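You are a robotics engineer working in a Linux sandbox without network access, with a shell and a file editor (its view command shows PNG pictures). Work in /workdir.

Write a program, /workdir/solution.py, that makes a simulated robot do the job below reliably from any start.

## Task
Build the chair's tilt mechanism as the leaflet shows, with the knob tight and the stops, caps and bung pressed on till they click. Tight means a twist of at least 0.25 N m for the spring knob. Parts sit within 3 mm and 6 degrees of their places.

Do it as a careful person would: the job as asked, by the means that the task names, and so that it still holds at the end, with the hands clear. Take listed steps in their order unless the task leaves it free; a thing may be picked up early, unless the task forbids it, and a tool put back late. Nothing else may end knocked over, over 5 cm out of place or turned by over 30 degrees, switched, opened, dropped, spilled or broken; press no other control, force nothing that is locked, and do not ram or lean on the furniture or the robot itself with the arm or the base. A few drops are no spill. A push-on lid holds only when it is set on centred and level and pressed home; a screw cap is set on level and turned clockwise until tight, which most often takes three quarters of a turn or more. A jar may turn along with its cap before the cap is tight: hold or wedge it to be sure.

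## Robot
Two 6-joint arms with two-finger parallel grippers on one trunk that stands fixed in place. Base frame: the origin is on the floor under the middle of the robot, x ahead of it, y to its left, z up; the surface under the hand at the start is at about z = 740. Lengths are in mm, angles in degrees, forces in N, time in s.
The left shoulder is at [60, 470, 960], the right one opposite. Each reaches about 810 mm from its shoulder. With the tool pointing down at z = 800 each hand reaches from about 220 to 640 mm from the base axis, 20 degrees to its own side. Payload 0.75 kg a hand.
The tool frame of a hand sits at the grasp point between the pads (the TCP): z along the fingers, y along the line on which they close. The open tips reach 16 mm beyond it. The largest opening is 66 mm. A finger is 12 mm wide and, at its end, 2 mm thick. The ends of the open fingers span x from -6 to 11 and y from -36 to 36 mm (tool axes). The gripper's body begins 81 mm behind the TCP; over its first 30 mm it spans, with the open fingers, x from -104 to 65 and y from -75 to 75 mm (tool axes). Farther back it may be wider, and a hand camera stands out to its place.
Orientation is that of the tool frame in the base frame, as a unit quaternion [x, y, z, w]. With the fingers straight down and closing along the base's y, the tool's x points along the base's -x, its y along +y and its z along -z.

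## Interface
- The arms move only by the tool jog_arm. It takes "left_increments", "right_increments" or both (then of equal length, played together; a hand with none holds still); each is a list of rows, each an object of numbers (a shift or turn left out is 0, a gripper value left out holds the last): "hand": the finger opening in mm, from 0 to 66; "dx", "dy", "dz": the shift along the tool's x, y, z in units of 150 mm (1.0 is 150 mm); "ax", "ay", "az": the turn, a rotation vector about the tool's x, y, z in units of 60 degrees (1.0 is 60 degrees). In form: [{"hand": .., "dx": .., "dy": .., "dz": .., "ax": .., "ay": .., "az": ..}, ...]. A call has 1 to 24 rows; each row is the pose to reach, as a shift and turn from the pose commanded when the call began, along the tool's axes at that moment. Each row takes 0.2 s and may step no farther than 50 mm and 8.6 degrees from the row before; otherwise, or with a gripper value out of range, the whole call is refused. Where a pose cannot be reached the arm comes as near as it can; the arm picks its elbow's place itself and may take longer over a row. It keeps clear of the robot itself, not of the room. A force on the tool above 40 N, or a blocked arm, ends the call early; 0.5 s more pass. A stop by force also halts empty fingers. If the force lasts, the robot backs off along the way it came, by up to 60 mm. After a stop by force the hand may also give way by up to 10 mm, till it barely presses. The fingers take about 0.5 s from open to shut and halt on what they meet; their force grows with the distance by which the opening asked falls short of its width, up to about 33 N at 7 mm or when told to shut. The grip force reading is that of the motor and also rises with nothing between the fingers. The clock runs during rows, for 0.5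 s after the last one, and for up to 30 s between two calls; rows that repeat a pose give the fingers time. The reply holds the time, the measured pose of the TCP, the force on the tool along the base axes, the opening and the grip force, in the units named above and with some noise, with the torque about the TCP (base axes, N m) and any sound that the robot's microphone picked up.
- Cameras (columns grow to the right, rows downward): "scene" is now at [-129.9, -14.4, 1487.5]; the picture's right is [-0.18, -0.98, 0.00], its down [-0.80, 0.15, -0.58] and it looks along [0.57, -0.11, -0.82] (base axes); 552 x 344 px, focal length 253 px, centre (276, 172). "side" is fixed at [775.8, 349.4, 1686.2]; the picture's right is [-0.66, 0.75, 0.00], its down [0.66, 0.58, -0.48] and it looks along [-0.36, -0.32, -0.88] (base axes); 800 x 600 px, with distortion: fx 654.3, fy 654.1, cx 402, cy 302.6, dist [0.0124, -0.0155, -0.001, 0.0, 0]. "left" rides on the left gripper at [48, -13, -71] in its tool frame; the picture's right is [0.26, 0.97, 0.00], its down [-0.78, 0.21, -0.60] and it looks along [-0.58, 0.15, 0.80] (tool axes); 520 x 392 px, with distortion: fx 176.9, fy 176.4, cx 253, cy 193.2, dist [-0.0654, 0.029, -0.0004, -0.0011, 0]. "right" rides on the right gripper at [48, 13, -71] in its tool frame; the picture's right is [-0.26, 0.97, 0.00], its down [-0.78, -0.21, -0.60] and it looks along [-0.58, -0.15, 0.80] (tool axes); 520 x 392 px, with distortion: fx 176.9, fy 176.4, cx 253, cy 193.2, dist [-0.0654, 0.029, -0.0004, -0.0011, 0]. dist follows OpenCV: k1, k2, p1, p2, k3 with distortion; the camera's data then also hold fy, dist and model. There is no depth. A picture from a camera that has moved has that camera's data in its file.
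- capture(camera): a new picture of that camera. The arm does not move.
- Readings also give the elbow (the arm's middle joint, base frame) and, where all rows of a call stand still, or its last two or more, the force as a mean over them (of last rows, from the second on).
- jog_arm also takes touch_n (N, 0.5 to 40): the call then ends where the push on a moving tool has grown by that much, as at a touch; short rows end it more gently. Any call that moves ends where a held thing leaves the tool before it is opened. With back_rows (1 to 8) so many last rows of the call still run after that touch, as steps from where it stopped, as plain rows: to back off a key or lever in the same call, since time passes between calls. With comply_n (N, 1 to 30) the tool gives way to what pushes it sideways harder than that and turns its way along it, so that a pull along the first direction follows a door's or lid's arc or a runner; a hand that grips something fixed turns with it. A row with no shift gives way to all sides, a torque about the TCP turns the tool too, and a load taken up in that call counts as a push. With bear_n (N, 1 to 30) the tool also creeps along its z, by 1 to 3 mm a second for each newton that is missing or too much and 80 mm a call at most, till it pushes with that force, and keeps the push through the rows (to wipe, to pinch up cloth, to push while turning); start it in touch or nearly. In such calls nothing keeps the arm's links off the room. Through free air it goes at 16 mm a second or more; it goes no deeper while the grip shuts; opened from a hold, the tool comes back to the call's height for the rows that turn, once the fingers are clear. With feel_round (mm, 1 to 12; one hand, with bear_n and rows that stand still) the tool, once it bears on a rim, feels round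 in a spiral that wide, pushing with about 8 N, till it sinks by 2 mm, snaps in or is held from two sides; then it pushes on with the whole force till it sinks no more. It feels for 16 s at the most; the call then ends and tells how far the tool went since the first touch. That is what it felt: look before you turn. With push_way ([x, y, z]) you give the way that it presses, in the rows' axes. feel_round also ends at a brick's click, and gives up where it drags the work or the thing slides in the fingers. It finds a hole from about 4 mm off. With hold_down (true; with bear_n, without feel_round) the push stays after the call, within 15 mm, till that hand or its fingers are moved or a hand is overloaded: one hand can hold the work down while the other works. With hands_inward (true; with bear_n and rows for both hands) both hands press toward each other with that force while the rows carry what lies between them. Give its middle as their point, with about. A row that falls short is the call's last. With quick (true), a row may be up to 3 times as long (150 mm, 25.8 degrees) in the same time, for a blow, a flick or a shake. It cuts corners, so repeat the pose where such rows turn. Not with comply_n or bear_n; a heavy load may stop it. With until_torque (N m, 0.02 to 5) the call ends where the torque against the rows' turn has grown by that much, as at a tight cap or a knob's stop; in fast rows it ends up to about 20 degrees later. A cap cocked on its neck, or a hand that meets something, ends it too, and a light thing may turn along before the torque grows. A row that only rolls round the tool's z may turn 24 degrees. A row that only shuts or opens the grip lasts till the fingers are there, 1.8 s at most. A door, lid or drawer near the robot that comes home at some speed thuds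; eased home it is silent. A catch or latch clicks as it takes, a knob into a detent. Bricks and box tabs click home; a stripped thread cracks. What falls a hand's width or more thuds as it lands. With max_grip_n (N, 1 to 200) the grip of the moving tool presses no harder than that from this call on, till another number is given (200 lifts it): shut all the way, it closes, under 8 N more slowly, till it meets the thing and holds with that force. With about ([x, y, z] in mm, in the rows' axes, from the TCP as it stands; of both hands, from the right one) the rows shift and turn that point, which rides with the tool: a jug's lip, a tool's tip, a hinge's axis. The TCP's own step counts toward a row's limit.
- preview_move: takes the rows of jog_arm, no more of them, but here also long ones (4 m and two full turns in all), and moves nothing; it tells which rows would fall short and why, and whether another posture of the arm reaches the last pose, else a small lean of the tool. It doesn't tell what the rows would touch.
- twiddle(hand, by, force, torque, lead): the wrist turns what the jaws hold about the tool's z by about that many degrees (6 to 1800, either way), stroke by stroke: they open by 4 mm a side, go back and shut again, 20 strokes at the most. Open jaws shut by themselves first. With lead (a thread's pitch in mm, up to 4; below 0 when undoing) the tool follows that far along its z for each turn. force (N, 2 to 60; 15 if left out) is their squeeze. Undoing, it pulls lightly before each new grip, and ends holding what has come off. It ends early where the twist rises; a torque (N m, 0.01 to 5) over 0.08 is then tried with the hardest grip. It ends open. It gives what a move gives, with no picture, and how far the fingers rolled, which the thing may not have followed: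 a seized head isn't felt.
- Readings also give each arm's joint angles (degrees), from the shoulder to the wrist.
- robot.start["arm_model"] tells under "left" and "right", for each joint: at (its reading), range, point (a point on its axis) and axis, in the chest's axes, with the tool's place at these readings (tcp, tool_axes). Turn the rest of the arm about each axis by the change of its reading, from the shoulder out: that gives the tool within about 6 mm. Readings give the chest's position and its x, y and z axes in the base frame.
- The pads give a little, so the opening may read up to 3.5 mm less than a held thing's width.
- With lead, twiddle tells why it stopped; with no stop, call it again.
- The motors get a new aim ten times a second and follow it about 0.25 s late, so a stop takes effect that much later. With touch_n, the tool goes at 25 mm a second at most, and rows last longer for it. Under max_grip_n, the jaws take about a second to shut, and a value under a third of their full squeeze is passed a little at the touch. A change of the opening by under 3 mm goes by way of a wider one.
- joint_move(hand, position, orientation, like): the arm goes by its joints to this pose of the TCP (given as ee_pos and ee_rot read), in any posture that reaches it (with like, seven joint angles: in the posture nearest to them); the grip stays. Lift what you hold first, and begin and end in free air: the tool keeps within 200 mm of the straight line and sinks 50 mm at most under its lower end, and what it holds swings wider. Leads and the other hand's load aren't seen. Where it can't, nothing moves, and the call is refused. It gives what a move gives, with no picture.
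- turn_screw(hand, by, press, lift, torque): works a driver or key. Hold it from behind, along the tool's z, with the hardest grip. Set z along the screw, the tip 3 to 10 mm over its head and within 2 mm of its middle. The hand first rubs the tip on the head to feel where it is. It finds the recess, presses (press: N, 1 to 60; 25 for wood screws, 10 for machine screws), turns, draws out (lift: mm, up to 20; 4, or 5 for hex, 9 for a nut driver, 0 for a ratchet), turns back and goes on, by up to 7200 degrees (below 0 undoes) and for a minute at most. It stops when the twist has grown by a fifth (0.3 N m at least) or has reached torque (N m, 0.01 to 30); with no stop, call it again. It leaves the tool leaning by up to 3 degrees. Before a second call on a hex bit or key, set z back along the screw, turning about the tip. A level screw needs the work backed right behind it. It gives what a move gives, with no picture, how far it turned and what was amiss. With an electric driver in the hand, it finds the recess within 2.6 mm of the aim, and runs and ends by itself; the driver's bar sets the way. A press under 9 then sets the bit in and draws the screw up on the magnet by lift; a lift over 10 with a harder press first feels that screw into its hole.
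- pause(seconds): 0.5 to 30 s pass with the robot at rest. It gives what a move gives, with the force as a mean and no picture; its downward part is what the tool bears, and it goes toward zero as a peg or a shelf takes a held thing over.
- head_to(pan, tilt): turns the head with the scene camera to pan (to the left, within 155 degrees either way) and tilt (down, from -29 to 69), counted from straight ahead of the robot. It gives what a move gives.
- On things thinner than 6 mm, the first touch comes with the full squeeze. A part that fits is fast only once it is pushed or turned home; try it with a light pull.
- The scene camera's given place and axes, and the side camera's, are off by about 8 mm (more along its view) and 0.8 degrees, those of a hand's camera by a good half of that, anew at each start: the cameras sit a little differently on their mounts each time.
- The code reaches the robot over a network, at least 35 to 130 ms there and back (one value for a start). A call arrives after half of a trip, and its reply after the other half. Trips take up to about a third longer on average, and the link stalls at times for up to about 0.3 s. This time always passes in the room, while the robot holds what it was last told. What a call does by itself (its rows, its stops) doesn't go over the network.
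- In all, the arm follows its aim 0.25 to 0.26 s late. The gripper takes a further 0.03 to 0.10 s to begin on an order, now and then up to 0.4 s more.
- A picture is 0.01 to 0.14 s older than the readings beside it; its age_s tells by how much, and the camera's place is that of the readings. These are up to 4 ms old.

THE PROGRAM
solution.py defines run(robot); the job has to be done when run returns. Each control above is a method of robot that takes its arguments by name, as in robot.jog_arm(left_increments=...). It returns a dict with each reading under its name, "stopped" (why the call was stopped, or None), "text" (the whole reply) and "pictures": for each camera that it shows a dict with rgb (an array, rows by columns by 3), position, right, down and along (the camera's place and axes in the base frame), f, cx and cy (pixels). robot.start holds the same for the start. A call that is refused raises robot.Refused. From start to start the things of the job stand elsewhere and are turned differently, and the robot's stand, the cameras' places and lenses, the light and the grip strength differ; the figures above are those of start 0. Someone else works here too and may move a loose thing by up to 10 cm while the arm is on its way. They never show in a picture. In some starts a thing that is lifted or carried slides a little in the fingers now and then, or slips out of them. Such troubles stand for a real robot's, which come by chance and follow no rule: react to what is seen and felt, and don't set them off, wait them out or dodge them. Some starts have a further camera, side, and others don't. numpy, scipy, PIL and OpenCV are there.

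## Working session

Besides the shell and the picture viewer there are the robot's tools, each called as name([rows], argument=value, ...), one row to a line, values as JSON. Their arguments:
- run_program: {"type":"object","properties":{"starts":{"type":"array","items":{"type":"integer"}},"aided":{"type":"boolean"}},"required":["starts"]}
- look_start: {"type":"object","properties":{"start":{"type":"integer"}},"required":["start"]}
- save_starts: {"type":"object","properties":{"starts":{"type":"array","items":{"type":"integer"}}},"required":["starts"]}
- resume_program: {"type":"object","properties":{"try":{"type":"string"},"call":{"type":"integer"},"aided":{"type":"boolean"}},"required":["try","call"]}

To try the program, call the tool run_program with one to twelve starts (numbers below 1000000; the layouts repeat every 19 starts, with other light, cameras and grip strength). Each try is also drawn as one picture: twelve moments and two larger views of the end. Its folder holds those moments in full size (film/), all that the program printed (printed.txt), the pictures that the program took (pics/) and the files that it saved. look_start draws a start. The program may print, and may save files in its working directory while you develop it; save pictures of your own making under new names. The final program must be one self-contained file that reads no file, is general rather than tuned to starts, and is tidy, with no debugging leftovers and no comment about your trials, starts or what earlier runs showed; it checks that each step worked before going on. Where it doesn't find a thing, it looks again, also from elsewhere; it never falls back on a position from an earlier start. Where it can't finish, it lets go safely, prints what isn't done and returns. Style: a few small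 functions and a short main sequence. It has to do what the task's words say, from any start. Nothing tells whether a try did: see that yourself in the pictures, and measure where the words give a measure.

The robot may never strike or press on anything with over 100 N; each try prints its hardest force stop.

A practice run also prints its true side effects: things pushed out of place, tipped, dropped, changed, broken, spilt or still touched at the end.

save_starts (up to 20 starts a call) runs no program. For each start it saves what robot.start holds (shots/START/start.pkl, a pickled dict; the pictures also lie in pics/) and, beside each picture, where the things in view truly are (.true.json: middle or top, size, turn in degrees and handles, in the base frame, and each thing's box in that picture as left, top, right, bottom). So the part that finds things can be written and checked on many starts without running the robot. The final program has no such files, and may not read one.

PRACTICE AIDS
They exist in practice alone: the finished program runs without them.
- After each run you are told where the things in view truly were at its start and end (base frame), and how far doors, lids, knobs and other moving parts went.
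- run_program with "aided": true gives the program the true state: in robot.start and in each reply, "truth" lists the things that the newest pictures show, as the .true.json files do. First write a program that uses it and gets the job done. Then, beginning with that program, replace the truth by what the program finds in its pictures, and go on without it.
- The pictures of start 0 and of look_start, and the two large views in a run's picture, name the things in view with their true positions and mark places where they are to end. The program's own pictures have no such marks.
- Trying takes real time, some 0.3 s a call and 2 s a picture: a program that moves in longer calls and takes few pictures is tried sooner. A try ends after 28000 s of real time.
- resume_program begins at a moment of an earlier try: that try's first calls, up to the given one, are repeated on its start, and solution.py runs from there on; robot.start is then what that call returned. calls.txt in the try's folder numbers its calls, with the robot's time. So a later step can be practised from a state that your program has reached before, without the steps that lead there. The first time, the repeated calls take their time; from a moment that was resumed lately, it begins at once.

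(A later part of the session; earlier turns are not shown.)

```bash
cd /workdir; cat lib/parts.py lib/arm.py
```

```text
from edge import *

TABLE, TRAY, CRADLE = 740.0, 752.0, 776.0
PEGS = [(-19, -72, 0), (19, -72, 0), (12, 90, 0)]
PIVOT, STUD = np.array([0, -10, 30.0]), np.array([0, 46, 0.0])


def plate_model():
    solids = [box((-75, 75), (-110, 110), (0, 4), "dark"), Rod(4.8, 4, 58, "veil", STUD),
              Rod(5, 58, 91, "steel", STUD), Rod((5, 4), 91, 92, "steel", STUD)]
    solids += [Rod(4, 0, 4, None, (x, y, 0)) for x in (-60, 60) for y in (-95, 95)]
    solids += [Rod(2.5, 11.5, 11.8, "steel", peg) for peg in PEGS]
    for x in (-1, 1):
        solids += [box((31.3 * x, 45.1 * x), (-26, 6), (4, 19), "dark"),
                   Rod(16, 31.3 * x, 45.1 * x, "dark", PIVOT, X), Rod(8.3, 31.3 * x, 45.1 * x, None, PIVOT, X)]
    return solids


def rocker_model():
    return [box((-30, 30), (-76, -12.4), (-14, 14), "steel"), box((-26, 26), (-12.4, 110), (-14, -7), "steel"),
            Rod(13.8, -30, 30, "steel", axis=X), Rod(18, 14, 36, "steel", (0, -51, 0)),
            Rod(14, 14, 36, None, (0, -51, 0)), Rod(5.8, -14, -7, None, (0, 56, 0)),
            box((-30, 30), (-56, -48), (-4, 4), None), Rod(5.2, -30, 30, None, axis=X)]


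def cap_model(radius, height, bore, paint):
    return [Rod((radius - 0.7, radius), 0, 0.7, paint), Rod(radius, 0.7, height - 0.9, paint),
            Rod((radius, radius - 0.9), height - 0.9, height, paint), Rod(bore, 0, height - 4, None)]


def finger_model(side, paint):
    wedge = [(x, y, 16) for x in (8.5, -1.6) for y in (0, 0.3)] + grid((19.9, -17.4), (3.9, 21.4), (-36,)).tolist()
    root = [(x, y, z) for y in (4, 24.5) for x, z in ((20, -36), (-17.4, -36), (27, -56), (21, -80), (-22, -80), (-22, -52))]
    return [Block(np.multiply(wedge, (1, side, 1)), paint), Block(np.multiply(root, (1, side, 1)), "veil"),
            Rod(13.5, 4.5 * side, 24.5 * side, "veil", (14.8, 0, -51.2), Y)]


MODELS = {
    "plate": plate_model(),
    "rocker": rocker_model(),
    "stop": cap_model(8.6, 12, 2.6, "yellow"),
    "bush": [Rod((7.1, 7.85), 0, 1, "white"), Rod(7.85, 1, 14, "white"), Rod(11.85, 14, 22, "white"), Rod(5.2, 0, 22, None)],
    "pin": [Rod((3.4, 4.9), 0, 3, "brass"), Rod(4.9, 3, 122, "brass"), Rod(9.55, 122, 137, "brass")],
    "pin cap": cap_model(10.1, 18, 5.2, "red"),
    "lever": [Rod((2.6, 3.6), 0, 2, "steel"), Rod(3.6, 2, 152, "steel"), Rod(6.5, 73, 77, "steel"),
              box((-6, 6), (-15.3, 15.3), (151, 198), "dark")],
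    "lever cap": cap_model(8.1, 18, 3.8, "blue"),
    "seat": [Rod(18.4, 0, 6.5, "brass"), Rod(10.2, 6.5, 12, "brass"), Rod(5.5, 0, 12, None)],
    "spring": [Rod(15.5, 0, 44, "green"), Rod(11.9, 0, 44, None)],
    "washer": [Rod(18.2, 0, 5, "white"), Rod(5.8, 0, 5, None)],
    "knob": [Rod(20, 0, 14, "dark"), Rod(23.6, 14, 31, "dark"), Rod((23.6, 21.6), 31, 33, "dark")],
    "bung": [Rod(13.7, 0, 13, "orange"), Rod(18, 13, 25, "orange")],
}
FINGERS = {side: finger_model(side, "veil") for side in (-1, 1)}
RAIL = ([box((-40, 40), (8, 30), (5, 10), "veil")], np.eye(4))


def shell(low, high, step):
    """Points on the walls between two level rectangles, each given as (x from, x to, y from, y to, z)."""
    points = []
    for x0, x1, y0, y1, z in np.linspace(low, high, int(abs(high[4] - low[4]) / step) + 2):
        xs, ys = (np.linspace(a, b, int(abs(b - a) / step) + 2) for a, b in ((x0, x1), (y0, y1)))
        points += [grid(xs, (y0, y1), (z,)), grid((x0, x1), ys, (z,))]
    return np.unique(np.vstack(points), axis=0)


FINGER_SHELL = np.vstack([shell((-1.6, 8.5, 0, 2, 16), (-17.4, 20, 3.9, 21.4, -36), 4),
                          shell((-22, 28, 4, 24.5, -42), (-22, 28, 4, 24.5, -80), 7)])
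BODY_SHELL = np.vstack([shell((-35, 35, -75, 75, -81), (-35, 35, -75, 75, -150), 14),
                        shell((-104, -35, -25, 25, -103), (-104, -35, -25, 25, -150), 14),
                        shell((30, 66, -35, 35, -66), (30, 66, -35, 35, -110), 12)])


def hand_model(opening):
    fingers = [Block(s.corners + side * opening / 2 * Y, "veil") for side in (-1, 1) for s in FINGERS[side][:2]]
    return fingers + [box((-35, 35), (-75, 75), (-210, -81), "veil"), box((-104, -35), (-25, 25), (-150, -103), "veil"),
                      box((30, 66), (-35, 35), (-110, -66), "veil")]


def hand_shell(opening):
    finger = FINGER_SHELL + Y * opening / 2
    return np.vstack([finger, finger * (1, -1, 1), BODY_SHELL])


class Kind:
    """How a part is handled. It goes in along its -z, with the end at its origin first.

    spot: where the pads take it; width: its width there; beyond: how far the tips pass that spot;
    entry: how far from its place it first meets the work; lean: the best angle between tool and part;
    spins: the turns about its z that leave it the same, if it is not round.
    """

    def __init__(self, spot, width, beyond, entry, lean, spins=None):
        self.spot, self.width, self.beyond, self.entry = np.array(spot, float), width, beyond, entry
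        self.lean, self.spins = lean, spins


KINDS = {
    "stop": Kind((0, 0, 8), 17, 4.5, 8, 15),
    "rocker": Kind((0, -51, 27), 36, 9, 76, 15, (0,)),
    "bush": Kind((0, 0, 21), 23.7, 4, 13.5, -55),
    "pin": Kind((0, 0, 80), 10, 5, 122, -50),
    "pin cap": Kind((0, 0, 13), 20, 3, 15, -55),
    "lever": Kind((0, 0, 55), 7, 5, 74.5, -50, (0, 180)),
    "lever cap": Kind((0, 0, 13), 16, 2, 14.5, -55),
    "seat": Kind((0, 0, 4.5), 37, 3, 69, 15),
    "spring": Kind((0, 0, 30), 31, 10, 62.5, 15),
    "washer": Kind((0, 0, 3), 36.4, 3.5, 18.5, 15),
    "knob": Kind((0, 0, 24), 47, 9, 14, 0),
    "bung": Kind((0, 0, 20), 36, 4.5, 13, 15),
}


def sideways(x, y, side):
    return pose((x, y, PIVOT[2]), frame(side * X, Z))


STEPS = [("stop", pose(np.add(peg, 4 * Z))) for peg in PEGS] + [
    ("rocker", pose(PIVOT)),
    ("bush", sideways(31.1, PIVOT[1], 1)),
    ("bush", sideways(-31.1, PIVOT[1], -1)),
    ("pin", sideways(-69, PIVOT[1], 1)),
    ("pin cap", sideways(-53.1, PIVOT[1], -1)),
    ("lever", sideways(44.5, -62, -1)),
    ("lever cap", sideways(30, -62, 1)),
    ("seat", pose(STUD + 23 * Z)),
    ("spring", pose(STUD + 29.5 * Z)),
    ("washer", pose(STUD + 73.5 * Z)),
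    ("knob", pose(STUD + 78.5 * Z)),
    ("bung", pose(PIVOT + (0, -51, 23))),
]
from parts import *
from scipy.optimize import least_squares

JOINTS = [0, 1, 3, 4, 5, 6]
PLAY = np.array([0.26, 0.68, 0.42, 0.1, 0.1, 0.2])
SAFE = 910.0
SAG = np.array([0, 0.55, 0, 0, 0, 0])
STIFFNESS = np.array([78, 190, 212, 44, 66, 25.0])


class Trouble(Exception):
    """Something did not go as planned."""


def gap_between(A, B):
    """Shift and turn from A to B along the base axes."""
    return np.r_[B[:3, 3] - A[:3, 3], Rotation.from_matrix(B[:3, :3] @ A[:3, :3].T).as_rotvec(degrees=True)]


def between(A, B, share):
    d = gap_between(A, B) * share
    return pose(A[:3, 3] + d[:3], to_pose(d)[:3, :3] @ A[:3, :3])


class Chain:
    """An arm's kinematics; joint angles are in degrees."""

    def __init__(self, start, hand):
        model, chest = start["arm_model"][hand], np.array(start["chest position"])
        self.at, self.range = np.array(model["at"])[JOINTS], np.array(model["range"])[JOINTS]
        self.points, self.axes = np.array(model["point"])[JOINTS] + chest, unit(np.array(model["axis"])[JOINTS])
        self.tool = pose(model["tcp"] + chest, Rotation.from_matrix(np.transpose(model["tool_axes"])).as_matrix())

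    def place(self, q):
        """The tool's pose, and how it changes with each joint."""
        turns = Rotation.from_rotvec(self.axes * (q - self.at)[:, None], degrees=True).as_matrix()
        R, p, axes, points = np.eye(3), np.zeros(3), np.zeros((6, 3)), np.zeros((6, 3))
        for k, (step, axis, point) in enumerate(zip(turns, self.axes, self.points)):
            axes[k], points[k] = R @ axis, R @ point + p
            R, p = R @ step, p + R @ (point - step @ point)
        T = pose(p, R) @ self.tool
        return T, np.vstack([np.radians(np.cross(axes, T[:3, 3] - points)).T, axes.T])

    def solve(self, T, q):
        """The joint angles near q that give the pose T, or None."""
        q = np.array(q, float)
        for _ in range(30):
            now, J = self.place(q)
            miss = gap_between(now, T)
            if np.abs(miss).max() < 0.005:
                inside = np.all((q > self.range[:, 0] + 3) & (q < self.range[:, 1] - 3))
                return q if inside else None
            step = np.linalg.solve(J.T @ J + 1e-4 * np.eye(6), J.T @ miss)
            q += step * min(1, 25 / np.abs(step).max())
        return None

    def posture(self, T):
        """Joint angles for the pose T with the elbow up and the wrist bent down, or None."""
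        upper, fore, hand = (np.linalg.norm(b - a) for a, b in ((self.points[1], self.points[2]),
                             (self.points[2], self.points[4]), (self.points[4], self.tool[:3, 3])))
        wrist = T[:3, 3] - hand * T[:3, 2] - self.points[1]
        far = np.linalg.norm(wrist)
        if not 150 < far < upper + fore - 5:
            return None
        slope = np.degrees(np.arccos(wrist[2] / far))
        lift = np.degrees(np.arccos((upper ** 2 + far ** 2 - fore ** 2) / (2 * upper * far)))
        drop = np.degrees(np.arccos((fore ** 2 + far ** 2 - upper ** 2) / (2 * fore * far)))
        shoulder = slope - lift - np.degrees(np.arccos(unit(self.points[2] - self.points[1])[2])) + self.at[1]
        q = np.array([np.degrees(np.arctan2(wrist[1], wrist[0])) * self.axes[0, 2], shoulder, slope + drop - shoulder, 0, 0, 0])
        straight, J = self.place(q)
        F = frame(J[3:, 3], np.cross(J[3:, 4], J[3:, 3]))
        q[3:] = Rotation.from_matrix(F.T @ T[:3, :3] @ straight[:3, :3].T @ F).as_euler("ZYZ", degrees=True)
        q[5] *= np.sign(J[3:, 3] @ J[3:, 5])
        return self.solve(T, q) if q[4] > 12 and abs(q[3]) < 135 else None


def tool_axes(heading, pitch):
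    """Fingers that close level, the camera's side toward the heading, and the tips swung that way by pitch."""
    return turn(Z, heading) @ turn(Y, -pitch) @ np.diag([1.0, -1, -1])


class Arm:
    """One arm with its hand camera. Poses are true ones, as far as the readings' errors are known."""

    def __init__(self, robot, hand):
        self.robot, self.hand, self.side = robot, hand, 1 if hand == "left" else -1
        self.chain = Chain(robot.start, hand)
        self.read(robot.start)
        self.mount = inv(self.chain.place(self.q)[0]) @ View(robot.start["pictures"][hand]).place
        self.aim, self.error = self.q + SAG, np.zeros(9)

    def read(self, reply):
        self.reply, self.gap = reply, reply[self.hand + "_finger_gap"]
        q = np.array(reply[self.hand + "_joint angles"])[JOINTS]
        told = pose(reply[self.hand + "_ee_pos"], Rotation.from_quat(reply[self.hand + "_ee_rot"]).as_matrix())
        now, J = self.chain.place(q)
        self.q = q + np.linalg.solve(J.T @ J + 0.3 * np.eye(6), J.T @ gap_between(now, told))

    def true(self, q=None, error=None):
        q, error = self.q if q is None else q, self.error if error is None else error
        return pose(error[6:]) @ self.chain.place(q + error[:6])[0]

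    def solve(self, T, near=None):
        q = self.chain.solve(pose(-self.error[6:]) @ T, (self.q if near is None else near) + self.error[:6])
        return None if q is None else q - self.error[:6]

    def posture(self, T):
        q = self.chain.posture(pose(-self.error[6:]) @ T)
        return None if q is None else q - self.error[:6]

    def jog(self, aims, grip=None, **options):
        """Commands these joint angles, one row each, and tells whether all rows ran."""
        back = inv(self.chain.place(self.aim)[0])
        rows = [to_vector(back @ self.chain.place(q)[0]) / (150, 150, 150, 60, 60, 60) for q in aims]
        rows = [dict(zip(("dx", "dy", "dz", "ax", "ay", "az"), map(float, row))) for row in rows]
        if grip is not None:
            rows[0]["hand"] = float(grip)
        self.read(self.robot.jog_arm(**{self.hand + "_increments": rows}, **options))
        self.aim = np.array(aims[-1])
        return not self.reply["stopped"]

    def follow(self, path, grip=None, trust=0.7, **options):
        """Runs along joint angles, leading each joint by its friction, and learns from where it ends."""
        aims, last, lead = [], self.q, self.aim - self.q - SAG
        for q in path:
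            moves = np.clip((np.abs(q - last) - 0.02) / 0.06, 0, 1)
            lead = moves * np.sign(q - last) * PLAY + (1 - moves) * np.clip(lead, -PLAY, PLAY)
            aims.append(q + SAG + lead)
            last = q
        aims = self.subdivide([self.aim] + aims)
        for k in range(0, len(aims), 20):
            rows = aims[k:k + 20]
            if not self.jog(rows + rows[-1:] * (k + 20 >= len(aims)), grip, **options):
                self.aim = self.q + SAG
                return False
        self.aim = self.aim + trust * (self.q - path[-1])
        return True

    def subdivide(self, aims):
        out = []
        for a, b in zip(aims, aims[1:]):
            d = gap_between(self.chain.place(a)[0], self.chain.place(b)[0])
            n = int(max(np.linalg.norm(d[:3]) / 44, np.linalg.norm(d[3:]) / 7.6, np.abs(b - a).max() / 12)) + 1
            out += [a + (b - a) * (k + 1) / n for k in range(n)]
        return out

    def line(self, T, step=30.0, start=None):
        """Joint angles along the straight way to T, or None."""
        q = self.q if start is None else start
        A, path = self.true(q), []
        d = gap_between(A, T)
        n = int(max(np.linalg.norm(d[:3]) / step, np.linalg.norm(d[3:]) / 6)) + 1
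        for k in range(n):
            q, last = self.solve(between(A, T, (k + 1) / n), q), q
            if q is None or np.abs(q - last).max() > 45:
                return None
            path.append(q)
        return path

    def move(self, T, grip=None, within=None, step=30.0, **options):
        """Goes straight to T through free air, and corrects until it is within so many mm."""
        for _ in range(5):
            path = self.line(T, step)
            if path is None:
                raise Trouble("a pose is out of reach")
            if not self.follow(path, grip, **options):
                raise Trouble("the %s arm was stopped" % self.hand)
            if within is None or np.linalg.norm(gap_between(self.true(), T) * (1, 1, 1, 0.5, 0.5, 0.5)) < within:
                break

    def travel(self, T, grip=None, height=SAFE):
        """Goes up, over by its joints, and down to T."""
        end = self.posture(T)
        if end is None:
            raise Trouble("a pose is out of reach")
        rise, sink = self.climb(self.q, height), self.climb(end, height)
        over = np.linspace(rise[-1], sink[-1], int(np.abs(rise[-1] - sink[-1]).max() / 6) + 2)[1:]
        for q in over[:-1]:
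            while self.true(q)[2, 3] < height - 15:
                q[1] -= 1
        if not self.follow(rise[1:] + list(over) + sink[-2::-1], grip):
            raise Trouble("the %s arm was stopped" % self.hand)

    def climb(self, q, height):
        """Joint angles from q up to a height: straight as far as the arm reaches, then by the shoulder."""
        path = [q]
        while self.true(path[-1])[2, 3] < height - 1:
            T = self.true(path[-1])
            q = self.solve(pose(Z * min(30, height - T[2, 3])) @ T, path[-1])
            smooth = q is not None and np.abs(q - path[-1]).max() < 20
            path.append(q if smooth else path[-1] - (0, 2.5, 0, 0, 0, 0))
        return path

    def push(self, force, q, at=(0, 0, 10), way=None, steps=3):
        """Leans the soft joints beyond the angles q so far that a point of the tool pushes with this force.

        Each joint is also led by its friction, for a move along the way.
        """
        T, J = self.chain.place(q)
        levers = np.degrees(J[:3]) + np.cross(J[3:].T, T[:3, :3] @ at).T
        lean = np.degrees(levers.T @ force / 1000 / STIFFNESS)
        rates = np.linalg.solve(J.T @ J + 1e-3 * np.eye(6), J[:3].T @ unit(force if way is None else way))
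        aim = q + SAG + lean + PLAY * np.clip(rates / 0.015, -1, 1)
        if not self.jog(self.subdivide(list(np.linspace(self.aim, aim, steps + 1))) + [aim]):
            self.aim = self.q + SAG
            raise Trouble("the %s arm was stopped" % self.hand)

    def relax(self):
        self.push(np.zeros(3), self.q, steps=2)

    def grip(self, opening, **options):
        self.jog([self.aim], opening, **options)

    def look(self):
        """A picture, with the joint angles and the opening that go with it."""
        view = View(self.robot.capture(camera=self.hand)["pictures"][self.hand])
        view.q, view.gap = self.q, self.gap
        return self.situate(view)

    def situate(self, view):
        view.place = self.true(view.q) @ self.mount
        view.veils = [(FINGERS[s], inv(self.mount) @ pose(Y * s * view.gap / 2)) for s in (-1, 1)] + [RAIL]
        return view

    def camera(self, view):
        return view.place

    def fingers(self, view):
        return view.veils

    def fit_mount(self, views):
        """Finds how the camera sits on the hand from the outlines of the fingers."""
        fingers = {s: finger_model(s, "finger") for s in (-1, 1)}
        shifts, score = grid(*[np.arange(-13.5, 14, 1.5)] * 3), 0
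        for view in views[:3]:
            for s in (-1, 1):
                T = inv(self.mount) @ pose(Y * s * view.gap / 2)
                moves = np.tile(T, (len(shifts), 1, 1))
                moves[:, :3, 3] -= shifts @ T[:3, :3].T
                score = score + scan(view, (fingers[s], T), [], moves, 2.5)
        first, nominal = shifts[np.argmax(score)], self.mount

        def mount(x):
            return pose(x[:3]) @ nominal @ to_pose(np.r_[0, 0, 0, x[3:]])

        def finger(view, s):
            return lambda x: inv(mount(x)) @ pose(Y * s * view.gap / 2)

        scenes = [(v, fingers[s], finger(v, s), lambda x, v=v, s=s: [(FINGERS[-s], finger(v, -s)(x))])
                  for v in views for s in (-1, 1)]
        x, _, counts = fit(scenes, (8, 8, 8, 0.3, 0.3, 0.3), (5, 3, 2, 2), np.r_[first, 0, 0, 0], 1.5)
        self.mount = mount(x)
        return x, np.sum(counts, axis=0)
```

```bash
cd /workdir; cat lib/world.py lib/survey.py lib/find.py lib/plan.py
```

```text
from arm import *


def flat(x, y, yaw, z=TABLE):
    return pose((x, y, z), turn(Z, yaw))


def yaw_of(T):
    return np.degrees(np.arctan2(T[1, 0], T[0, 0]))


def viewpoint(arm, spot, heading, pitch, distance):
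    """The tool pose from which the camera has the spot ahead of the fingers."""
    R = tool_axes(heading, pitch)
    return pose(spot - R @ (arm.mount[:3, 3] + Z * distance), R)


def outward(arm, spot):
    d = spot - arm.chain.points[1]
    return np.degrees(np.arctan2(d[1], d[0]))


def lock_plate(arm, view, guess, doubt, bodies=()):
    """The plate's pose in the camera, from a guess in the room that may be some mm off."""
    T, others = inv(arm.camera(view)) @ guess, arm.fingers(view) + list(bodies)
    if doubt > 3:
        steps = np.arange(-doubt, doubt + 0.1, 3.0)
        moves = np.array([T @ flat(*g, 0) for g in grid(steps, steps, steps[np.abs(steps) < 13] / 2)])
        T = moves[np.argmax(scan(view, (MODELS["plate"], T), others, moves, 4, 6))]
    spread, reaches = ((10, 10, 10, 3, 3, 3), (16, 10, 6, 4, 3, 2)) if doubt > 3 else ((2, 2, 2, 0.7, 0.7, 0.7), (8, 5, 3, 2))
    x, cover, (count,) = fit([(view, MODELS["plate"], lambda x: T @ to_pose(x), lambda x: others)], spread, reaches)
    return T @ to_pose(x), count, np.sqrt(np.diag(cover))


def fit_errors(arms, sights, plate):
    """Finds the errors of both arms' readings from their sights of the plate; returns its pose."""
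    def misses(x):
        at = flat(*x[18:])
        out = [to_vector(inv(seen) @ inv(arm.true(q, x[9 * arms.index(arm):][:9]) @ arm.mount) @ at) * (1, 1, 1, 3, 3, 3)
               for arm, q, seen in sights]
        return np.r_[np.ravel(out), x[:18] / np.tile((1, 1, 1, 4, 4, 4, 8, 8, 8), 2)]

    found = least_squares(misses, np.r_[arms[0].error, arms[1].error, plate[:2, 3], yaw_of(plate)], loss="soft_l1")
    for k, arm in enumerate(arms):
        arm.error = found.x[9 * k:][:9]
    return flat(*found.x[18:]), found.fun[:-18].reshape(-1, 6)


def park(arm, grip=None):
    arm.travel(pose((360, 400 * arm.side, 960), tool_axes(-120 * arm.side, 0)), grip)
from world import *
from dbg import *

CELL = 2.5
FLOOR = np.stack(np.meshgrid(np.arange(150, 820, CELL), np.arange(-720, 720, CELL), indexing="ij"), -1)


def paints_in(view, bodies):
    """The paint that every fourth pixel shows of these bodies."""
    h, w = view.rgb.shape[:2]
    pixels = grid(np.arange(1.5, h, 4), np.arange(1.5, w, 4))[:, ::-1]
    return cast(bodies, view.rays(pixels))[1].reshape(-1, (w + 2) // 4)


def enlarge(view, mask):
    """A coarse mask at the size of the picture, shrunk from its edges."""
    return cv2.resize(cv2.erode(mask.astype(np.float32), np.ones((3, 3))), view.rgb.shape[1::-1])


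def overhead(view, image, z):
    """The image as it lies on the level z, and how well each cell of that level is seen."""
    if "clear" not in view.maps:
        view.maps["clear"] = enlarge(view, paints_in(view, view.veils) == "")
    if z not in view.maps:
        P = apply(inv(view.place), np.dstack([FLOOR, np.full(FLOOR.shape[:2], z)]))
        uv = view.pixels(P).astype(np.float32)
        weight = sample(view.maps["clear"], uv) * view.inside(uv) * (P[..., 2] > 0)
        view.maps[z] = uv, (weight * (250 / np.linalg.norm(P, axis=2)) ** 3).astype(np.float32)
    uv, weight = view.maps[z]
    return sample(image, uv), weight


def find_plate(view):
    """The plate's pose as the head sees it, but for half a turn."""
    dark, seen = overhead(view, look_of(view, "dark"), TABLE)
    dark = np.where(seen > 0, np.tanh(2 * (dark - np.percentile(dark[seen > 0], 40)) - 1), 0).astype(np.float32)
    cells, best = grid(*[np.arange(-64, 65) * CELL] * 2), (-np.inf,)
    for yaw in range(0, 180, 4):
        out = (np.abs(cells @ turn(Z, yaw)[:2, :2]) - (75, 110)).max(1).reshape(129, 129)
        inner, rim = (out < -2), (out > 2) & (out < 16)
        score = cv2.filter2D(dark, -1, (inner / inner.sum() - rim / rim.sum()).astype(np.float32))
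        best = max(best, (score.max(), *FLOOR.reshape(-1, 2)[score.argmax()], yaw))
    return flat(*best[1:]), best[0]


def plate_in(view, guess, doubt):
    """The plate's pose in the camera, from a guess in the room that may be so many mm off."""
    T, plate = inv(view.place) @ guess, MODELS["plate"]
    if doubt:
        steps = np.arange(-doubt, doubt + 0.1, 4.0)
        moves = T @ np.array([flat(*g, 0) for g in grid(steps, steps, np.arange(-12, 13, 3))])
        T = moves[np.argmax(scan(view, (plate, T), view.veils, moves, 5, 9))]
    spread, reaches = ((10, 10, 10, 3, 3, 3), (16, 10, 6, 4, 3, 2)) if doubt else ((4, 4, 4, 1.5, 1.5, 1.5), (10, 6, 4, 3, 2))
    x, _, (count,) = fit([(view, plate, lambda x: T @ to_pose(x), lambda x: view.veils)], spread, reaches)
    return T @ to_pose(x), count


def stud_score(view, T):
    steel, rest = ([s for s in MODELS["plate"] if (s.paint == "steel") == want] for want in (True, False))
    return scan(view, (steel, T), view.veils + [(rest, T)], T[None], 1.5, 2)[0]


def tour(arm, spot):
    """Pictures of the spot from all round, and of the table on the arm's side."""
    views, back = [], outward(arm, spot) + 180
    for turned, pitch, distance in ((50, -25, 230), (0, -40, 220), (-40, -25, 230), (-70, 0, 230),
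                                    (-110, 35, 210), (-130, 20, 210), (-130, 45, 220)):
        for more in np.array((0, 10, 20)) * (1 if abs(turned) > 90 else -1):
            T = viewpoint(arm, spot, back - turned * arm.side, pitch + more, distance)
            T[2, 3] = max(T[2, 3], 875)
            if arm.posture(T) is not None:
                arm.travel(T, 10 if len(views) == 2 else 66, 875)
                views.append(arm.look())
                break
    return views, sweep(arm)


def sweep(arm):
    views = []
    for x, y, pitch in ((400, 170, 15), (550, 260, 10), (540, 420, -15), (370, 390, -5)):
        arm.travel(pose((x, y * arm.side, 930), tool_axes(-90 * arm.side, pitch)), 66)
        views.append(arm.look())
    park(arm)
    return views


def calibrate(robot, arms):
    """Looks round, and finds the plate and the errors of the arms. Returns the plate's pose and the pictures."""
    for arm in arms:
        park(arm, 66)
    robot.head_to(pan=0, tilt=52)
    plate, score = find_plate(View(robot.capture(camera="scene")["pictures"]["scene"]))
    say('scene', plate[:2, 3], yaw_of(plate), score)
    tours, found = [tour(arm, plate[:3, 3] + 20 * Z) for arm in arms], []
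    for arm, (near, far) in zip(arms, tours):
        say(arm.hand, len(near), 'mount', *arm.fit_mount(near + far[:2]))
        found += [(arm, view, plate_in(arm.situate(view), plate, 56)[0]) for view in near]
    scores = [sum(stud_score(view, T @ flat(0, 0, yaw, 0)) for _, view, T in found) for yaw in (0, 180)]
    half = flat(0, 0, 180 * np.argmax(scores), 0)
    fits, plate = [(arm, view, *plate_in(view, view.place @ T @ half, 0)) for arm, view, T in found], plate @ half
    say('stud', scores)
    for share in (0.75, 0.7):
        sights = [(arm, view.q, T) for arm, view, T, (good, all_) in fits if good > share * all_]
        plate, res = fit_errors(arms, sights, plate)
        say(' '.join('%d' % (100 * c[0] / c[1]) for *_, c in fits), np.abs(res).mean(0), np.abs(res).max(0), plate[:2, 3], round(yaw_of(plate), 1))
        fits = [(arm, view, *plate_in(arm.situate(view), plate, 0)) for arm, view, _ in found]
    return plate, [arm.situate(view) for arm, (near, far) in zip(arms, tours) for view in near + far]
from survey import *

TRAYS = {1: (334, 228), -1: (316, 210)}
HOMES = {"rocker": 774, "lever": CRADLE, "pin": CRADLE, "bush": CRADLE, "pin cap": CRADLE, "lever cap": CRADLE,
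         "seat": 760, "washer": 762}
TILTS = {"stop": (0, 90), "bush": (0, 82, 180), "pin": (88,), "pin cap": (0, 90), "lever": (89,), "lever cap": (0, 90),
         "seat": (0, 180), "spring": (0, 90), "washer": (0,), "knob": (0, 90), "bung": (0, 65, 180), "rocker": (0,)}


def corners(name):
    return np.vstack([apply(s.place, s.corners) for s in MODELS[name] if s.paint])


def middle(name):
    return (corners(name).min(0) + corners(name).max(0)) / 2


def mosaic(views, images, z):
    """The views' images, laid together on the level z."""
    layers = [overhead(view, image, z) for view, image in zip(views, images)]
    return sum(image * weight for image, weight in layers) / (sum(weight for _, weight in layers) + np.float32(1e-3))


def match(image, shape, rim):
    """How much higher the image is within the shape than just round it, wherever the shape is put."""
    shape = np.pad(shape, rim + 1)
    far = cv2.distanceTransform(1 - shape, cv2.DIST_L2, 5)
    ring = (far > 1) & (far <= rim + 1)
    return cv2.filter2D(image, -1, (shape / shape.sum() - ring / ring.sum()).astype(np.float32))


def footprint(solids, T):
    polygons = [apply(T @ s.place, s.corners)[:, 1::-1] / CELL for s in solids]
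    n = int(np.abs(np.vstack(polygons)).max()) + 1
    shape = np.zeros((2 * n + 1,) * 2, np.uint8)
    for points in polygons:
        cv2.fillConvexPoly(shape, cv2.convexHull(np.round((points + n) * 8).astype(np.int32)), 1, shift=3)
    return shape


class Tray:
    def __init__(self, views, side):
        self.side, self.half = side, np.divide(TRAYS[side], 2)
        self.solids = [box(self.half[0] * np.array((-1, 1)), self.half[1] * np.array((-1, 1)), (0, TRAY - TABLE), "wood")]
        wood, best = mosaic(views, [look_of(v, "wood").clip(0, 0.2) for v in views], TRAY), (-np.inf,)
        for yaw in range(-25, 26):
            score = match(wood, footprint(self.solids, flat(0, 0, yaw)), 6) * (FLOOR[..., 1] * side > 0)
            best = max(best, (score.max(), *FLOOR.reshape(-1, 2)[score.argmax()], yaw))
        self.place = flat(*best[1:])

    def outside(self, points):
        """How far the points lie beyond the tray's rim."""
        return (np.abs((points[..., :2] - self.place[:2, 3]) @ self.place[:2, :2]) - self.half).max(-1)


class Table:
    """The table's near edge and the two trays."""

    def __init__(self, views):
        self.trays = [Tray(views, side) for side in (1, -1)]
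        self.bodies = [(tray.solids, tray.place) for tray in self.trays]
        bare = np.all([tray.outside(FLOOR) > 0 for tray in self.trays], axis=0) & (np.abs(FLOOR[..., 1]) < 450)
        self.edge = FLOOR[0, 0, 0]
        light = mosaic(views, [self.excess(view, "white", []) for view in views], TABLE)
        rows = np.array([np.median(row[cells]) for row, cells in zip(light, bare)])[:bare.sum(1).clip(345).argmin() + 4]
        self.edge = FLOOR[np.argmax(np.cumsum(-0.15 - rows.clip(-0.3, 0))), 0, 0]

    def excess(self, view, paint, known):
        """How much more each pixel looks like the paint than is usual on the surface behind it."""
        look = look_of(view, paint)
        if ("ground", self.edge) not in view.maps:
            top = [box((self.edge, 900), (-660, 660), (TABLE - 1, TABLE), "table")]
            ground = paints_in(view, view.seen(self.bodies + known + [(top, np.eye(4))]))
            view.maps["ground", self.edge] = [enlarge(view, ground == p) > 0.5 for p in ("table", "wood")]
        image = np.zeros_like(look)
        for pixels in view.maps["ground", self.edge]:
            image[pixels] = look[pixels] - np.median(look[pixels]) if pixels.any() else 0
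        return image

    def suits(self, tray, points):
        """Where a part may rest on this tray, or on the table if there is none."""
        if tray:
            return tray.outside(points) < 8
        return np.all([t.outside(points) > -8 for t in self.trays], axis=0) & (points[..., 0] > self.edge)


def rests(name, trays, home):
    """Ways in which the part may lie, with its middle over the origin, each with the tray it needs, if any."""
    ways = []
    if home:
        for tray in trays:
            R = tray.place[:3, :3] @ (frame(tray.side * Y, Z) if HOMES[name] == CRADLE else np.eye(3))
            ways.append((pose((*(R @ -middle(name))[:2], HOMES[name]), R), tray))
        return ways
    step = 8 if np.ptp(corners(name), axis=0).max() > 100 else 30
    for tilt in TILTS[name]:
        for yaw in range(0, 180 if tilt == 90 else 360 if tilt % 180 or step < 30 else 1, step):
            R = turn(Z, yaw) @ turn(Y, -tilt)
            T = pose((*(R @ -middle(name))[:2], -(corners(name) @ R[2]).min()), R)
            ways += [(pose(TABLE * Z) @ T, None)] + [(pose(TRAY * Z) @ T, tray) for tray in trays]
    return ways


def likely_spots(name, views, ways, table, taken, count):
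    """The spots at which the pictures look most like the part."""
    best, maps = np.zeros(FLOOR.shape[:2]), {}
    for way in ways:
        z, score = 6 * round(apply(way[0], middle(name))[2] / 6), 0
        for paint in {s.paint for s in MODELS[name]} - {None}:
            if (paint, z) not in maps:
                maps[paint, z] = mosaic(views, [table.excess(view, paint, taken[:1]) for view in views], z)
            score = score + match(maps[paint, z], footprint([s for s in MODELS[name] if s.paint == paint], way[0]), 3)
        best = np.maximum(best, score * table.suits(way[1], FLOOR))
    spots = []
    while len(spots) < count and best.max() > 0.03:
        spot = FLOOR.reshape(-1, 2)[best.argmax()]
        best[np.linalg.norm(FLOOR - spot, axis=2) < 22] = 0
        if all(clearance(np.c_[np.tile(spot, (8, 1)), np.linspace(742, 784, 8)], body) > 2 for body in taken):
            spots.append(spot)
    return spots


def best_views(views, point, count):
    """The views that have the point nearest and in the clear."""
    cell = tuple(np.clip(np.round((point[:2] - FLOOR[0, 0]) / CELL), 0, np.subtract(FLOOR.shape[:2], 1)).astype(int))
    weights = [overhead(view, view.rgb[:1, :1], 6 * round(point[2] / 6))[1][cell] for view in views]
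    return [views[k] for k in np.argsort(weights)[::-1][:count] if weights[k] > 0.15 * max(weights)]


def likeness(name, place, views, bodies):
    return np.mean([scan(v, (MODELS[name], inv(v.place) @ place), v.seen(bodies), (inv(v.place) @ place)[None], 1.5, 2)[0] for v in views])


def adjust(name, guess, views, bodies, spread, about=None, reaches=(6, 4, 3, 2)):
    """The part's pose from a guess whose spread is given along the axes of the pose 'about'."""
    about = pose(apply(guess, middle(name))) if about is None else about

    def where(x):
        return about @ to_pose(x) @ inv(about) @ guess

    scenes = [(v, MODELS[name], lambda x, v=v: inv(v.place) @ where(x), lambda x, o=v.seen(bodies): o) for v in views]
    x, _, counts = fit(scenes, spread, reaches, None, 1.5, name == "rocker")
    return where(x), np.sum(counts, axis=0)


def identify(name, spot, views, ways, table, bodies, reach=7.5):
    """How the part lies near the spot, and how much the pictures look like that."""
    ways = [pose((*spot, 0)) @ way[0] for way in ways if table.suits(way[1], spot)]
    views = best_views(views, apply(ways[0], middle(name)), 3) if ways else []
    if not views:
        return 0, None
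    shifts = np.array([pose((x, y, 0)) for x, y in grid(*[np.arange(-reach, reach + 0.1, 1.5)] * 2)])
    scores = [sum(scan(v, (MODELS[name], inv(v.place) @ T), v.seen(bodies), inv(v.place) @ shifts @ T) for v in views) for T in ways]
    found = [shifts[scores[k].argmax()] @ ways[k] for k in np.argsort(np.max(scores, axis=1))[::-1][:3]]
    found = [adjust(name, T, views, bodies, (4, 4, 2, 2, 2, 8), reaches=(4, 3, 2))[0] for T in found]
    return max(((likeness(name, T, views, bodies) + 0.05 * (T[2, 2] > 0.95), T) for T in found), key=lambda f: f[0])


def detect(name, views, table, taken, home, count):
    """The likeliest poses of the part in the pictures, best first, each with its likeness."""
    ways, bodies = rests(name, table.trays, home), table.bodies + taken
    found = [identify(name, spot, views, ways, table, bodies) for spot in likely_spots(name, views, ways, table, taken, count)]
    return sorted([f for f in found if f[0] > 0], key=lambda f: -f[0])
from world import *

GROUND = ([box((0, 1200), (-900, 900), (TABLE - 30, TABLE), "")], np.eye(4))


class Part:
    def __init__(self, name, place):
        self.name, self.place = name, place


def grasp(name, spin, lean):
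    """The tool's pose in the part's frame."""
    kind = KINDS[name]
    return pose(kind.spot, tool_axes(spin, lean)) @ pose((-3.3, 0, kind.beyond - 16))


def strain(arm, T):
    """How awkward a pose is for the arm; infinite if it is out of reach."""
    q = arm.posture(T)
    if q is None:
        return np.inf
    return np.sum(np.maximum((30 - q[4], abs(q[3]) - 70, abs(q[5]) - 150, 50 - q[2], q[1] - 56), 0) / (12, 30, 12, 10, 2))


def crowding(T, opening, bodies):
    """How near the hand comes to the bodies; infinite if it meets one."""
    points = apply(T, hand_shell(opening))
    gaps = np.array([clearance(points, body) for body in bodies])
    return np.inf if gaps.min() < -0.5 else np.sum(6 * np.exp(-gaps / 3.5))


def ways_to_hold(arm, name, place, opening, bodies, clear_of, leans):
    """The cost of each (spin, lean) with which the arm can hold the part there and also at the clear place."""
    first = 0 if KINDS[name].spins or abs(place[2, 2]) > 0.995 else np.degrees(np.arctan2(place[2, 1], place[2, 0]))
    spins = (0, 180) if KINDS[name].spins else first + np.arange(0, 360, 15)
    ways = {}
    for spin in spins:
        for lean in leans:
            G = grasp(name, spin, lean)
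            T = place @ G
            if T[2, 2] < -0.45 and abs(T[2, 1]) < 0.55:
                cost = 8 * abs(T[2, 1]) + strain(arm, T)
                if cost < np.inf:
                    cost += strain(arm, clear_of(T)) + crowding(T, opening, bodies)
                if cost < np.inf:
                    ways[spin, lean] = cost
    return ways


def plan_move(arm, part, goal, rise, here, there, leans=None):
    """The cheapest way to take the part and bring it to the goal: cost, grasp, goal; or None."""
    kind = KINDS[part.name]
    leans = range(-180, 180, 5) if leans is None else leans
    picks = ways_to_hold(arm, part.name, part.place, kind.width + 12, here, lambda T: T @ pose(-45 * Z), leans)
    puts = ways_to_hold(arm, part.name, goal, kind.width + 8, there, lambda T: pose(rise * goal[:3, 2]) @ T,
                        {lean for _, lean in picks})
    plans = [(a + b + abs(lean - kind.lean) / 12, spin, lean, other - spin)
             for (spin, lean), a in picks.items() for (other, same), b in puts.items()
             if same == lean and (not kind.spins or (other - spin) % 360 in kind.spins)]
    if not plans:
        return None
    cost, spin, lean, twist = min(plans)
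    return cost, grasp(part.name, spin, lean), goal @ pose(R=turn(Z, twist))
```

```bash
cd /workdir; cat lib/hands.py lib/aid.py lib/dbg.py
```

```text
from plan import *
from dbg import *


class Bench:
    """What is known of the things on the table. Fitted parts have their places in the plate's frame."""

    def __init__(self, arms, plate):
        self.arms, self.plate, self.loose, self.fitted, self.trays = arms, plate, [], [], []

    def work(self):
        return [(MODELS["plate"], self.plate)] + [(MODELS[p.name], self.plate @ p.place) for p in self.fitted]

    def bodies(self, but=None):
        return self.work() + [(MODELS[p.name], p.place) for p in self.loose if p is not but]

    def other(self, arm):
        return self.arms[arm is self.arms[0]]


def in_camera(arm, view, bodies):
    back = inv(arm.camera(view))
    return [(solids, back @ T) for solids, T in bodies]


def refine(arm, view, name, guess, about, spread, bodies, tries=None):
    """A part's pose from a guess whose spread is given along the axes of the pose 'about'."""
    C, others = inv(arm.camera(view)), arm.fingers(view) + in_camera(arm, view, bodies)

    def where(x):
        return C @ about @ to_pose(x) @ inv(about) @ guess

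    first = np.zeros(6)
    if tries is not None:
        first = tries[np.argmax(scan(view, (MODELS[name], where(first)), others, np.array([where(x) for x in tries])))]
    x, cover, (count,) = fit([(view, MODELS[name], where, lambda x: others)], spread, (6, 4, 3, 2), first, 1.5, name == "rocker")
    say('   refine', name, x, count, fit.wider)
    return inv(C) @ where(x), count


def relock(bench, arm, view, doubt, held=()):
    """Finds the plate anew in a picture; it may be so many mm from where it was."""
    C, other = inv(arm.camera(view)), bench.other(arm)
    level = flat(*bench.plate[:2, 3], yaw_of(bench.plate))
    fixed = arm.fingers(view) + in_camera(arm, view, list(held) + [(hand_model(other.gap), other.true())])

    def where(x):
        return C @ level @ to_pose(x)

    def others(x):
        return fixed + [(MODELS[p.name], where(x) @ p.place) for p in bench.fitted]

    steps = np.arange(-doubt, doubt + 0.1, 3.0)
    tries = grid(steps, steps, [0], [0], [0], steps / 2)
    first = tries[np.argmax(scan(view, (MODELS["plate"], where(np.zeros(6))), others(np.zeros(6)), np.array([where(x) for x in tries]), 3, 6))]
    x, cover, (count,) = fit([(view, MODELS["plate"], where, others)], (doubt, doubt, 1.3, 0.5, 0.5, doubt / 2), (8, 5, 3, 2, 2), first)
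    say('   plate', x, count, np.sqrt(np.diag(cover)))
    bench.plate = level @ to_pose(x)
    return count


def noted(arm, view, items):
    C = inv(arm.camera(view))
    arm.robot.notes.append((arm.robot.n - 1, arm.hand, arm.mount, view.gap, [(n, C @ T) for n, T in items]))


def fingertip_pose(point, heading, pitch):
    return pose(point, tool_axes(heading, pitch)) @ pose((-3.3, 0, -16))


def brace(bench, arm, spots, busy):
    """Holds the plate down with shut fingers at one of the spots, clear of the other hand's poses."""
    bodies = [GROUND] + bench.bodies() + [(hand_model(50), T) for T in busy]

    def cost(spot, heading, pitch):
        T = fingertip_pose(apply(bench.plate, spot), heading, pitch)
        c = strain(arm, T) + strain(arm, pose(50 * Z) @ T) + abs(pitch) / 10
        return c if c == np.inf else c + crowding(pose(5 * Z) @ T, 10, bodies)

    c, spot, heading, pitch = min((cost(s, h, p), s, h, p) for s in spots for h in range(0, 360, 30) for p in range(-30, 45, 15))
    say('brace', arm.hand, c, spot, heading, pitch)
    arm.travel(fingertip_pose(apply(bench.plate, spot) + 50 * Z, heading, pitch), 0)
    relock(bench, arm, arm.look(), 6)
    T = fingertip_pose(apply(bench.plate, spot), heading, pitch)
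    arm.move(pose(10 * Z) @ T, within=2.5)
    arm.move(pose(-1.5 * Z) @ T, trust=0, step=4)
    arm.push(-16 * Z, arm.q, (3.3, 0, 16), steps=5)
    say('   braced', gap_between(T, arm.true()), arm.reply[arm.hand + '_ft_force'])


def unbrace(arm):
    arm.relax()
    arm.move(pose(50 * Z) @ arm.true(), step=15)


class Hold:
    """A part in a hand."""

    def __init__(self, bench, arm, name):
        self.bench, self.arm, self.name, self.kind, self.clicked = bench, arm, name, KINDS[name], False
        self.spot = self.kind.spot

    def close(self, place):
        """Shuts the fingers on the part, which they draw to their middle."""
        held = inv(self.arm.true()) @ place
        spot = apply(held, self.spot) * (1, 0, 1)
        self.held = self.taken = pose(spot, frame(held[:3, 2] * (1, 0, 1), held[:3, 0])) @ pose(-self.spot)
        self.arm.grip(0)
        self.arm.jog([self.arm.aim] * 2)
        self.width = self.arm.gap

    def place(self):
        return self.arm.true() @ self.held

    def offset(self, seat):
        """Where the part is in the frame of its seat on the plate."""
        return to_vector(inv(self.bench.plate @ seat) @ self.place())

    def tool(self, seat, out, aside=(0, 0)):
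        """The tool pose that has the part so far out of its seat."""
        return self.bench.plate @ seat @ pose((*aside, out)) @ inv(self.held)

    def sight(self, doubt):
        """Looks again at the part in the fingers and at the plate."""
        arm, bench = self.arm, self.bench
        view = arm.look()
        tool = arm.true(view.q)
        relock(bench, arm, view, doubt, [(MODELS[self.name], tool @ self.held)])
        about = pose(apply(tool @ self.taken, self.spot), tool[:3, :3])
        part, count = refine(arm, view, self.name, tool @ self.taken, about, (1.2, 0.5, 1.2, 0.5, 1.0, 0.5), bench.work())
        self.held = inv(tool) @ part
        noted(arm, view, [(self.name, part), ('plate', bench.plate)] + [(p.name, bench.plate @ p.place) for p in bench.fitted])

    def note(self, label, seat):
        say('    ', label, self.offset(seat), self.arm.reply[self.arm.hand + '_ft_force'], [l[:60] for l in extra(self.arm.reply)], '#%d' % self.arm.robot.n)

    def urge(self, seat, step, force, aside, sway=(0, 0)):
        """Aims a step farther in from where the part is, and adds a push along the way in."""
        axes = (self.bench.plate @ seat)[:3, :3]
        q = self.arm.solve(self.tool(seat, self.offset(seat)[2] - step, np.add(aside, sway)))
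        self.arm.push(-force * axes[:, 2], q, apply(self.held, self.spot), axes @ (*sway, -step))
        self.clicked |= "snap" in self.arm.reply["text"]
        self.note('urge %.1f %d' % (step, force), seat)
        return self.offset(seat)

    def line_up(self, seat, out, aside):
        """Comes up to a point this far out of the seat, each joint from one side, till it lands well."""
        arm = self.arm
        q = arm.solve(self.tool(seat, out, aside))
        back = arm.solve(self.tool(seat, out + 4, aside), q) - q
        back = np.sign(back) * np.maximum(np.abs(back), 0.3)
        first = [arm.solve(self.tool(seat, out + 2, self.offset(seat)[:2]))]
        for _ in range(4):
            arm.follow(first + [q + back, q + back, q + back / 2, q])
            self.note('line up', seat)
            if np.linalg.norm((self.offset(seat)[:3] - (*aside, out)) * (1, 1, 0.5)) < 1:
                break
            first = []

    def drive(self, seat, to, limit, least=2):
        """Slides the part in to a depth; where it sticks, pushes harder and wiggles. Returns its track."""
        track, force, step, stuck = [self.offset(seat)], least, 2.5, 0
        line = track[0][:2]
        while track[-1][2] > to and force <= limit and not self.clicked:
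            last = track[-1]
            sway = 1.2 * (stuck > 2) * turn(Z, 120 * stuck)[:2, 0]
            at = self.urge(seat, min(step, max(last[2] - to + 0.5, 1.5)), force, (last[:2] + line) / 2, sway)
            line = line + 0.3 * (at[:2] - line) * (force > 0)
            if last[2] - at[2] > max(0.6 * step, 1.2):
                force, step, stuck = max(force - 2, least), min(1.5 * step + 1, 8 if least else 2.5), 0
            elif last[2] - at[2] > 0.6:
                force, step, stuck = max(force, 2), 1.5, 0
            else:
                force, step, stuck = force + (0.7 if 1 < stuck < 6 else 2), 1, stuck + 1
            track.append(at)
        return np.array(track)

    def enter(self, seat, edge, spread=1.3, tries=14):
        """Tries the likeliest spots till the part is past the rim that lies at this depth."""
        spots, ends, drift = grid(*[np.arange(-5, 5.1, 0.25)] * 2), [], np.zeros(2)
        for _ in range(tries):
            chance = np.exp(-0.5 * ((spots / spread) ** 2).sum(1))
            for end in ends:
                sunk = end[-1, 2] < max(e[-1, 2] for e in ends) - 0.8
                near = np.exp(-np.linalg.norm(spots[:, None] - end[-1 if sunk else 0:, :2], axis=2).min(1) ** 4)
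                chance *= 1 + (2 if sunk else -0.85) * near
            goal = spots[np.argmax(cv2.GaussianBlur(chance.reshape(41, 41), (0, 0), 3))]
            self.line_up(seat, edge + 2.5, goal - drift)
            track = self.drive(seat, edge - 4.5, 6.5, 0)
            if self.clicked or (track[-1, 2] <= edge - 4.5 and np.linalg.norm(track[-1, :2]) < 5):
                return True
            ends.append(track[track[:, 2] < track[-1, 2] + 1])
            drift += 0.4 * np.clip(ends[-1][0, :2] - goal, -2, 2)
        return False

    def shift_grip(self, spot):
        """Lets the rod lie in its hole and takes it again farther back."""
        arm = self.arm
        arm.relax()
        arm.grip(34)
        place = self.place()
        arm.move(pose(place[:3, :3] @ (spot - self.spot)) @ arm.true(), within=1.2, step=10)
        self.spot = spot
        self.close(place)

    def back_up(self, seat):
        """Keeps the part home while the other hand presses against it."""
        self.urge(seat, 0.5, 3, self.offset(seat)[:2])
        self.note('backed', seat)

    def let_go(self, back=45):
        self.arm.relax()
        self.arm.grip(min(self.width + 12, 66))
        self.arm.move(self.arm.true() @ pose(-back * Z), step=10)


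def take(bench, arm, part, G):
    kind = KINDS[part.name]
    arm.travel(part.place @ G @ pose(-45 * Z), 66)
    view = arm.look()
    steps, lying = np.arange(-9, 9.1, 1.5), abs(part.place[2, 2]) < 0.9 or kind.spins
    tries = grid(steps, steps, [0], [0], [0], np.arange(-2, 3) * 2.0 if lying else [0])
    part.place, count = refine(arm, view, part.name, part.place, pose(apply(part.place, kind.spot)), (8, 8, 1, 0.3, 0.3, 4 if lying else 0.01), bench.bodies(part), tries)
    noted(arm, view, [(part.name, part.place)])
    T = part.place @ G
    arm.move(T @ pose(-25 * Z), min(kind.width + 12, 66), 2)
    arm.move(T @ pose(-10 * Z), within=2)
    arm.move(T, within=1.5, step=5)
    say('grasp', part.name, 'off', to_vector(inv(T) @ arm.true()))
    hold = Hold(bench, arm, part.name)
    hold.close(part.place)
    gap = arm.gap
    arm.move(pose(35 * Z) @ arm.true(), step=10)
    say('   gap', gap, arm.gap, extra(arm.reply))
    bench.loose.remove(part)
    return hold


def offer(hold, seat):
    entry = hold.kind.entry
    hold.arm.travel(hold.tool(seat, entry + 12))
    hold.sight(6)
    hold.line_up(seat, entry + 5, (0, 0))
    hold.sight(3)
    hold.note('offered', seat)
from plan import *

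NAMES = {'socket rocker': 'rocker', 'pivot bush': 'bush', 'pivot pin': 'pin', 'paddle lever': 'lever', 'spring seat': 'seat', 'tension spring': 'spring',
         'thrust washer': 'washer', 'tilt stop': 'stop', 'pin cap': 'pin cap', 'lever cap': 'lever cap', 'spring knob': 'knob', 'socket bung': 'bung'}


def from_truth(truth):
    out, yaws = [], {1: 0, -1: 0}
    for t in truth:
        if t['name'] == 'socket rocker' and t['centre'][1] > 150: yaws[1] = t['yaw']
        if t['name'] == 'spring seat' and t['centre'][1] < -150: yaws[-1] = t['yaw'] + 90
    for t in truth:
        n, c = NAMES.get(t['name']), np.array(t['centre'], float)
        if n is None: continue
        side = 1 if c[1] > 0 else -1
        if n == 'rocker': T = flat(*c[:2], t['yaw'], 774) @ pose(-17 * Y)
        elif t['tilt'] > 60:
            axis = turn(Z, yaws[side]) @ Y * side
            T = pose(c - axis * t['size'][2] / 2, frame(axis, Z))
        else: T = pose((*c[:2], t['foot_top_z'][0]))
        out.append(Part(n, T))
    return out
from arm import *
import pickle, io, base64, zlib, time
np.set_printoptions(precision=2, suppress=True, linewidth=200)
RESUME = None


class Tap:
    """Logs every call."""
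    def __init__(s, robot):
        s.r, s.start, s.Refused, s.log, s.n = robot, robot.start, robot.Refused, [], 0
        s.notes, s.seen, s.base = [], [], 0
        s.note(robot.start)
    def note(s, out):
        if out.get('truth'): s.seen = out['truth']
    def __getattr__(s, name):
        def call(**k):
            out = getattr(s.r, name)(**k)
            s.n += 1
            s.log.append((name, k, out)); s.note(out)
            return out
        return call
    def save(s):
        pickle.dump((s.start, s.log, s.base), open('log.pkl', 'wb'))
        pickle.dump(s.notes, open('notes.pkl', 'wb'))


def thing(truth, name, near=None):
    L = [t for t in truth if t['name'] == name]
    if near is not None: L.sort(key=lambda t: np.linalg.norm(np.array(t['centre'][:2]) - near[:2]))
    return L[0] if L else None


def say(*a):
    with open('out.txt', 'a') as f: print(*a, file=f)


def extra(reply):
    return [l for l in reply['text'].split('\n') if l and not l.startswith(('left_', 'right_', 'chest', 'head pan', 'time_s', 'left joints', 'right joints', 'stops so far'))]


def checkpoint(tap, state, label=''):
    names = {id(v): k for k, v in globals().items() if isinstance(v, type)}
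    class P(pickle.Pickler):
        def persistent_id(s, o):
            if o is tap: return 'robot'
            if isinstance(o, type) and id(o) in names: return names[id(o)]
            if isinstance(o, dict) and 'pictures' in o: return 'reply'
    b = io.BytesIO(); P(b).dump((tap.n, state))
    open('state_%d.pkl' % tap.n, 'wb').write(b.getvalue())
    say('CHECKPOINT', tap.n, label)


def restore(tap):
    class U(pickle.Unpickler):
        def persistent_load(s, k):
            return tap if k == 'robot' else tap.start if k == 'reply' else globals()[k]
    tap.n, state = U(io.BytesIO(zlib.decompress(base64.b64decode(RESUME)))).load()
    tap.base = tap.n
    return state
```

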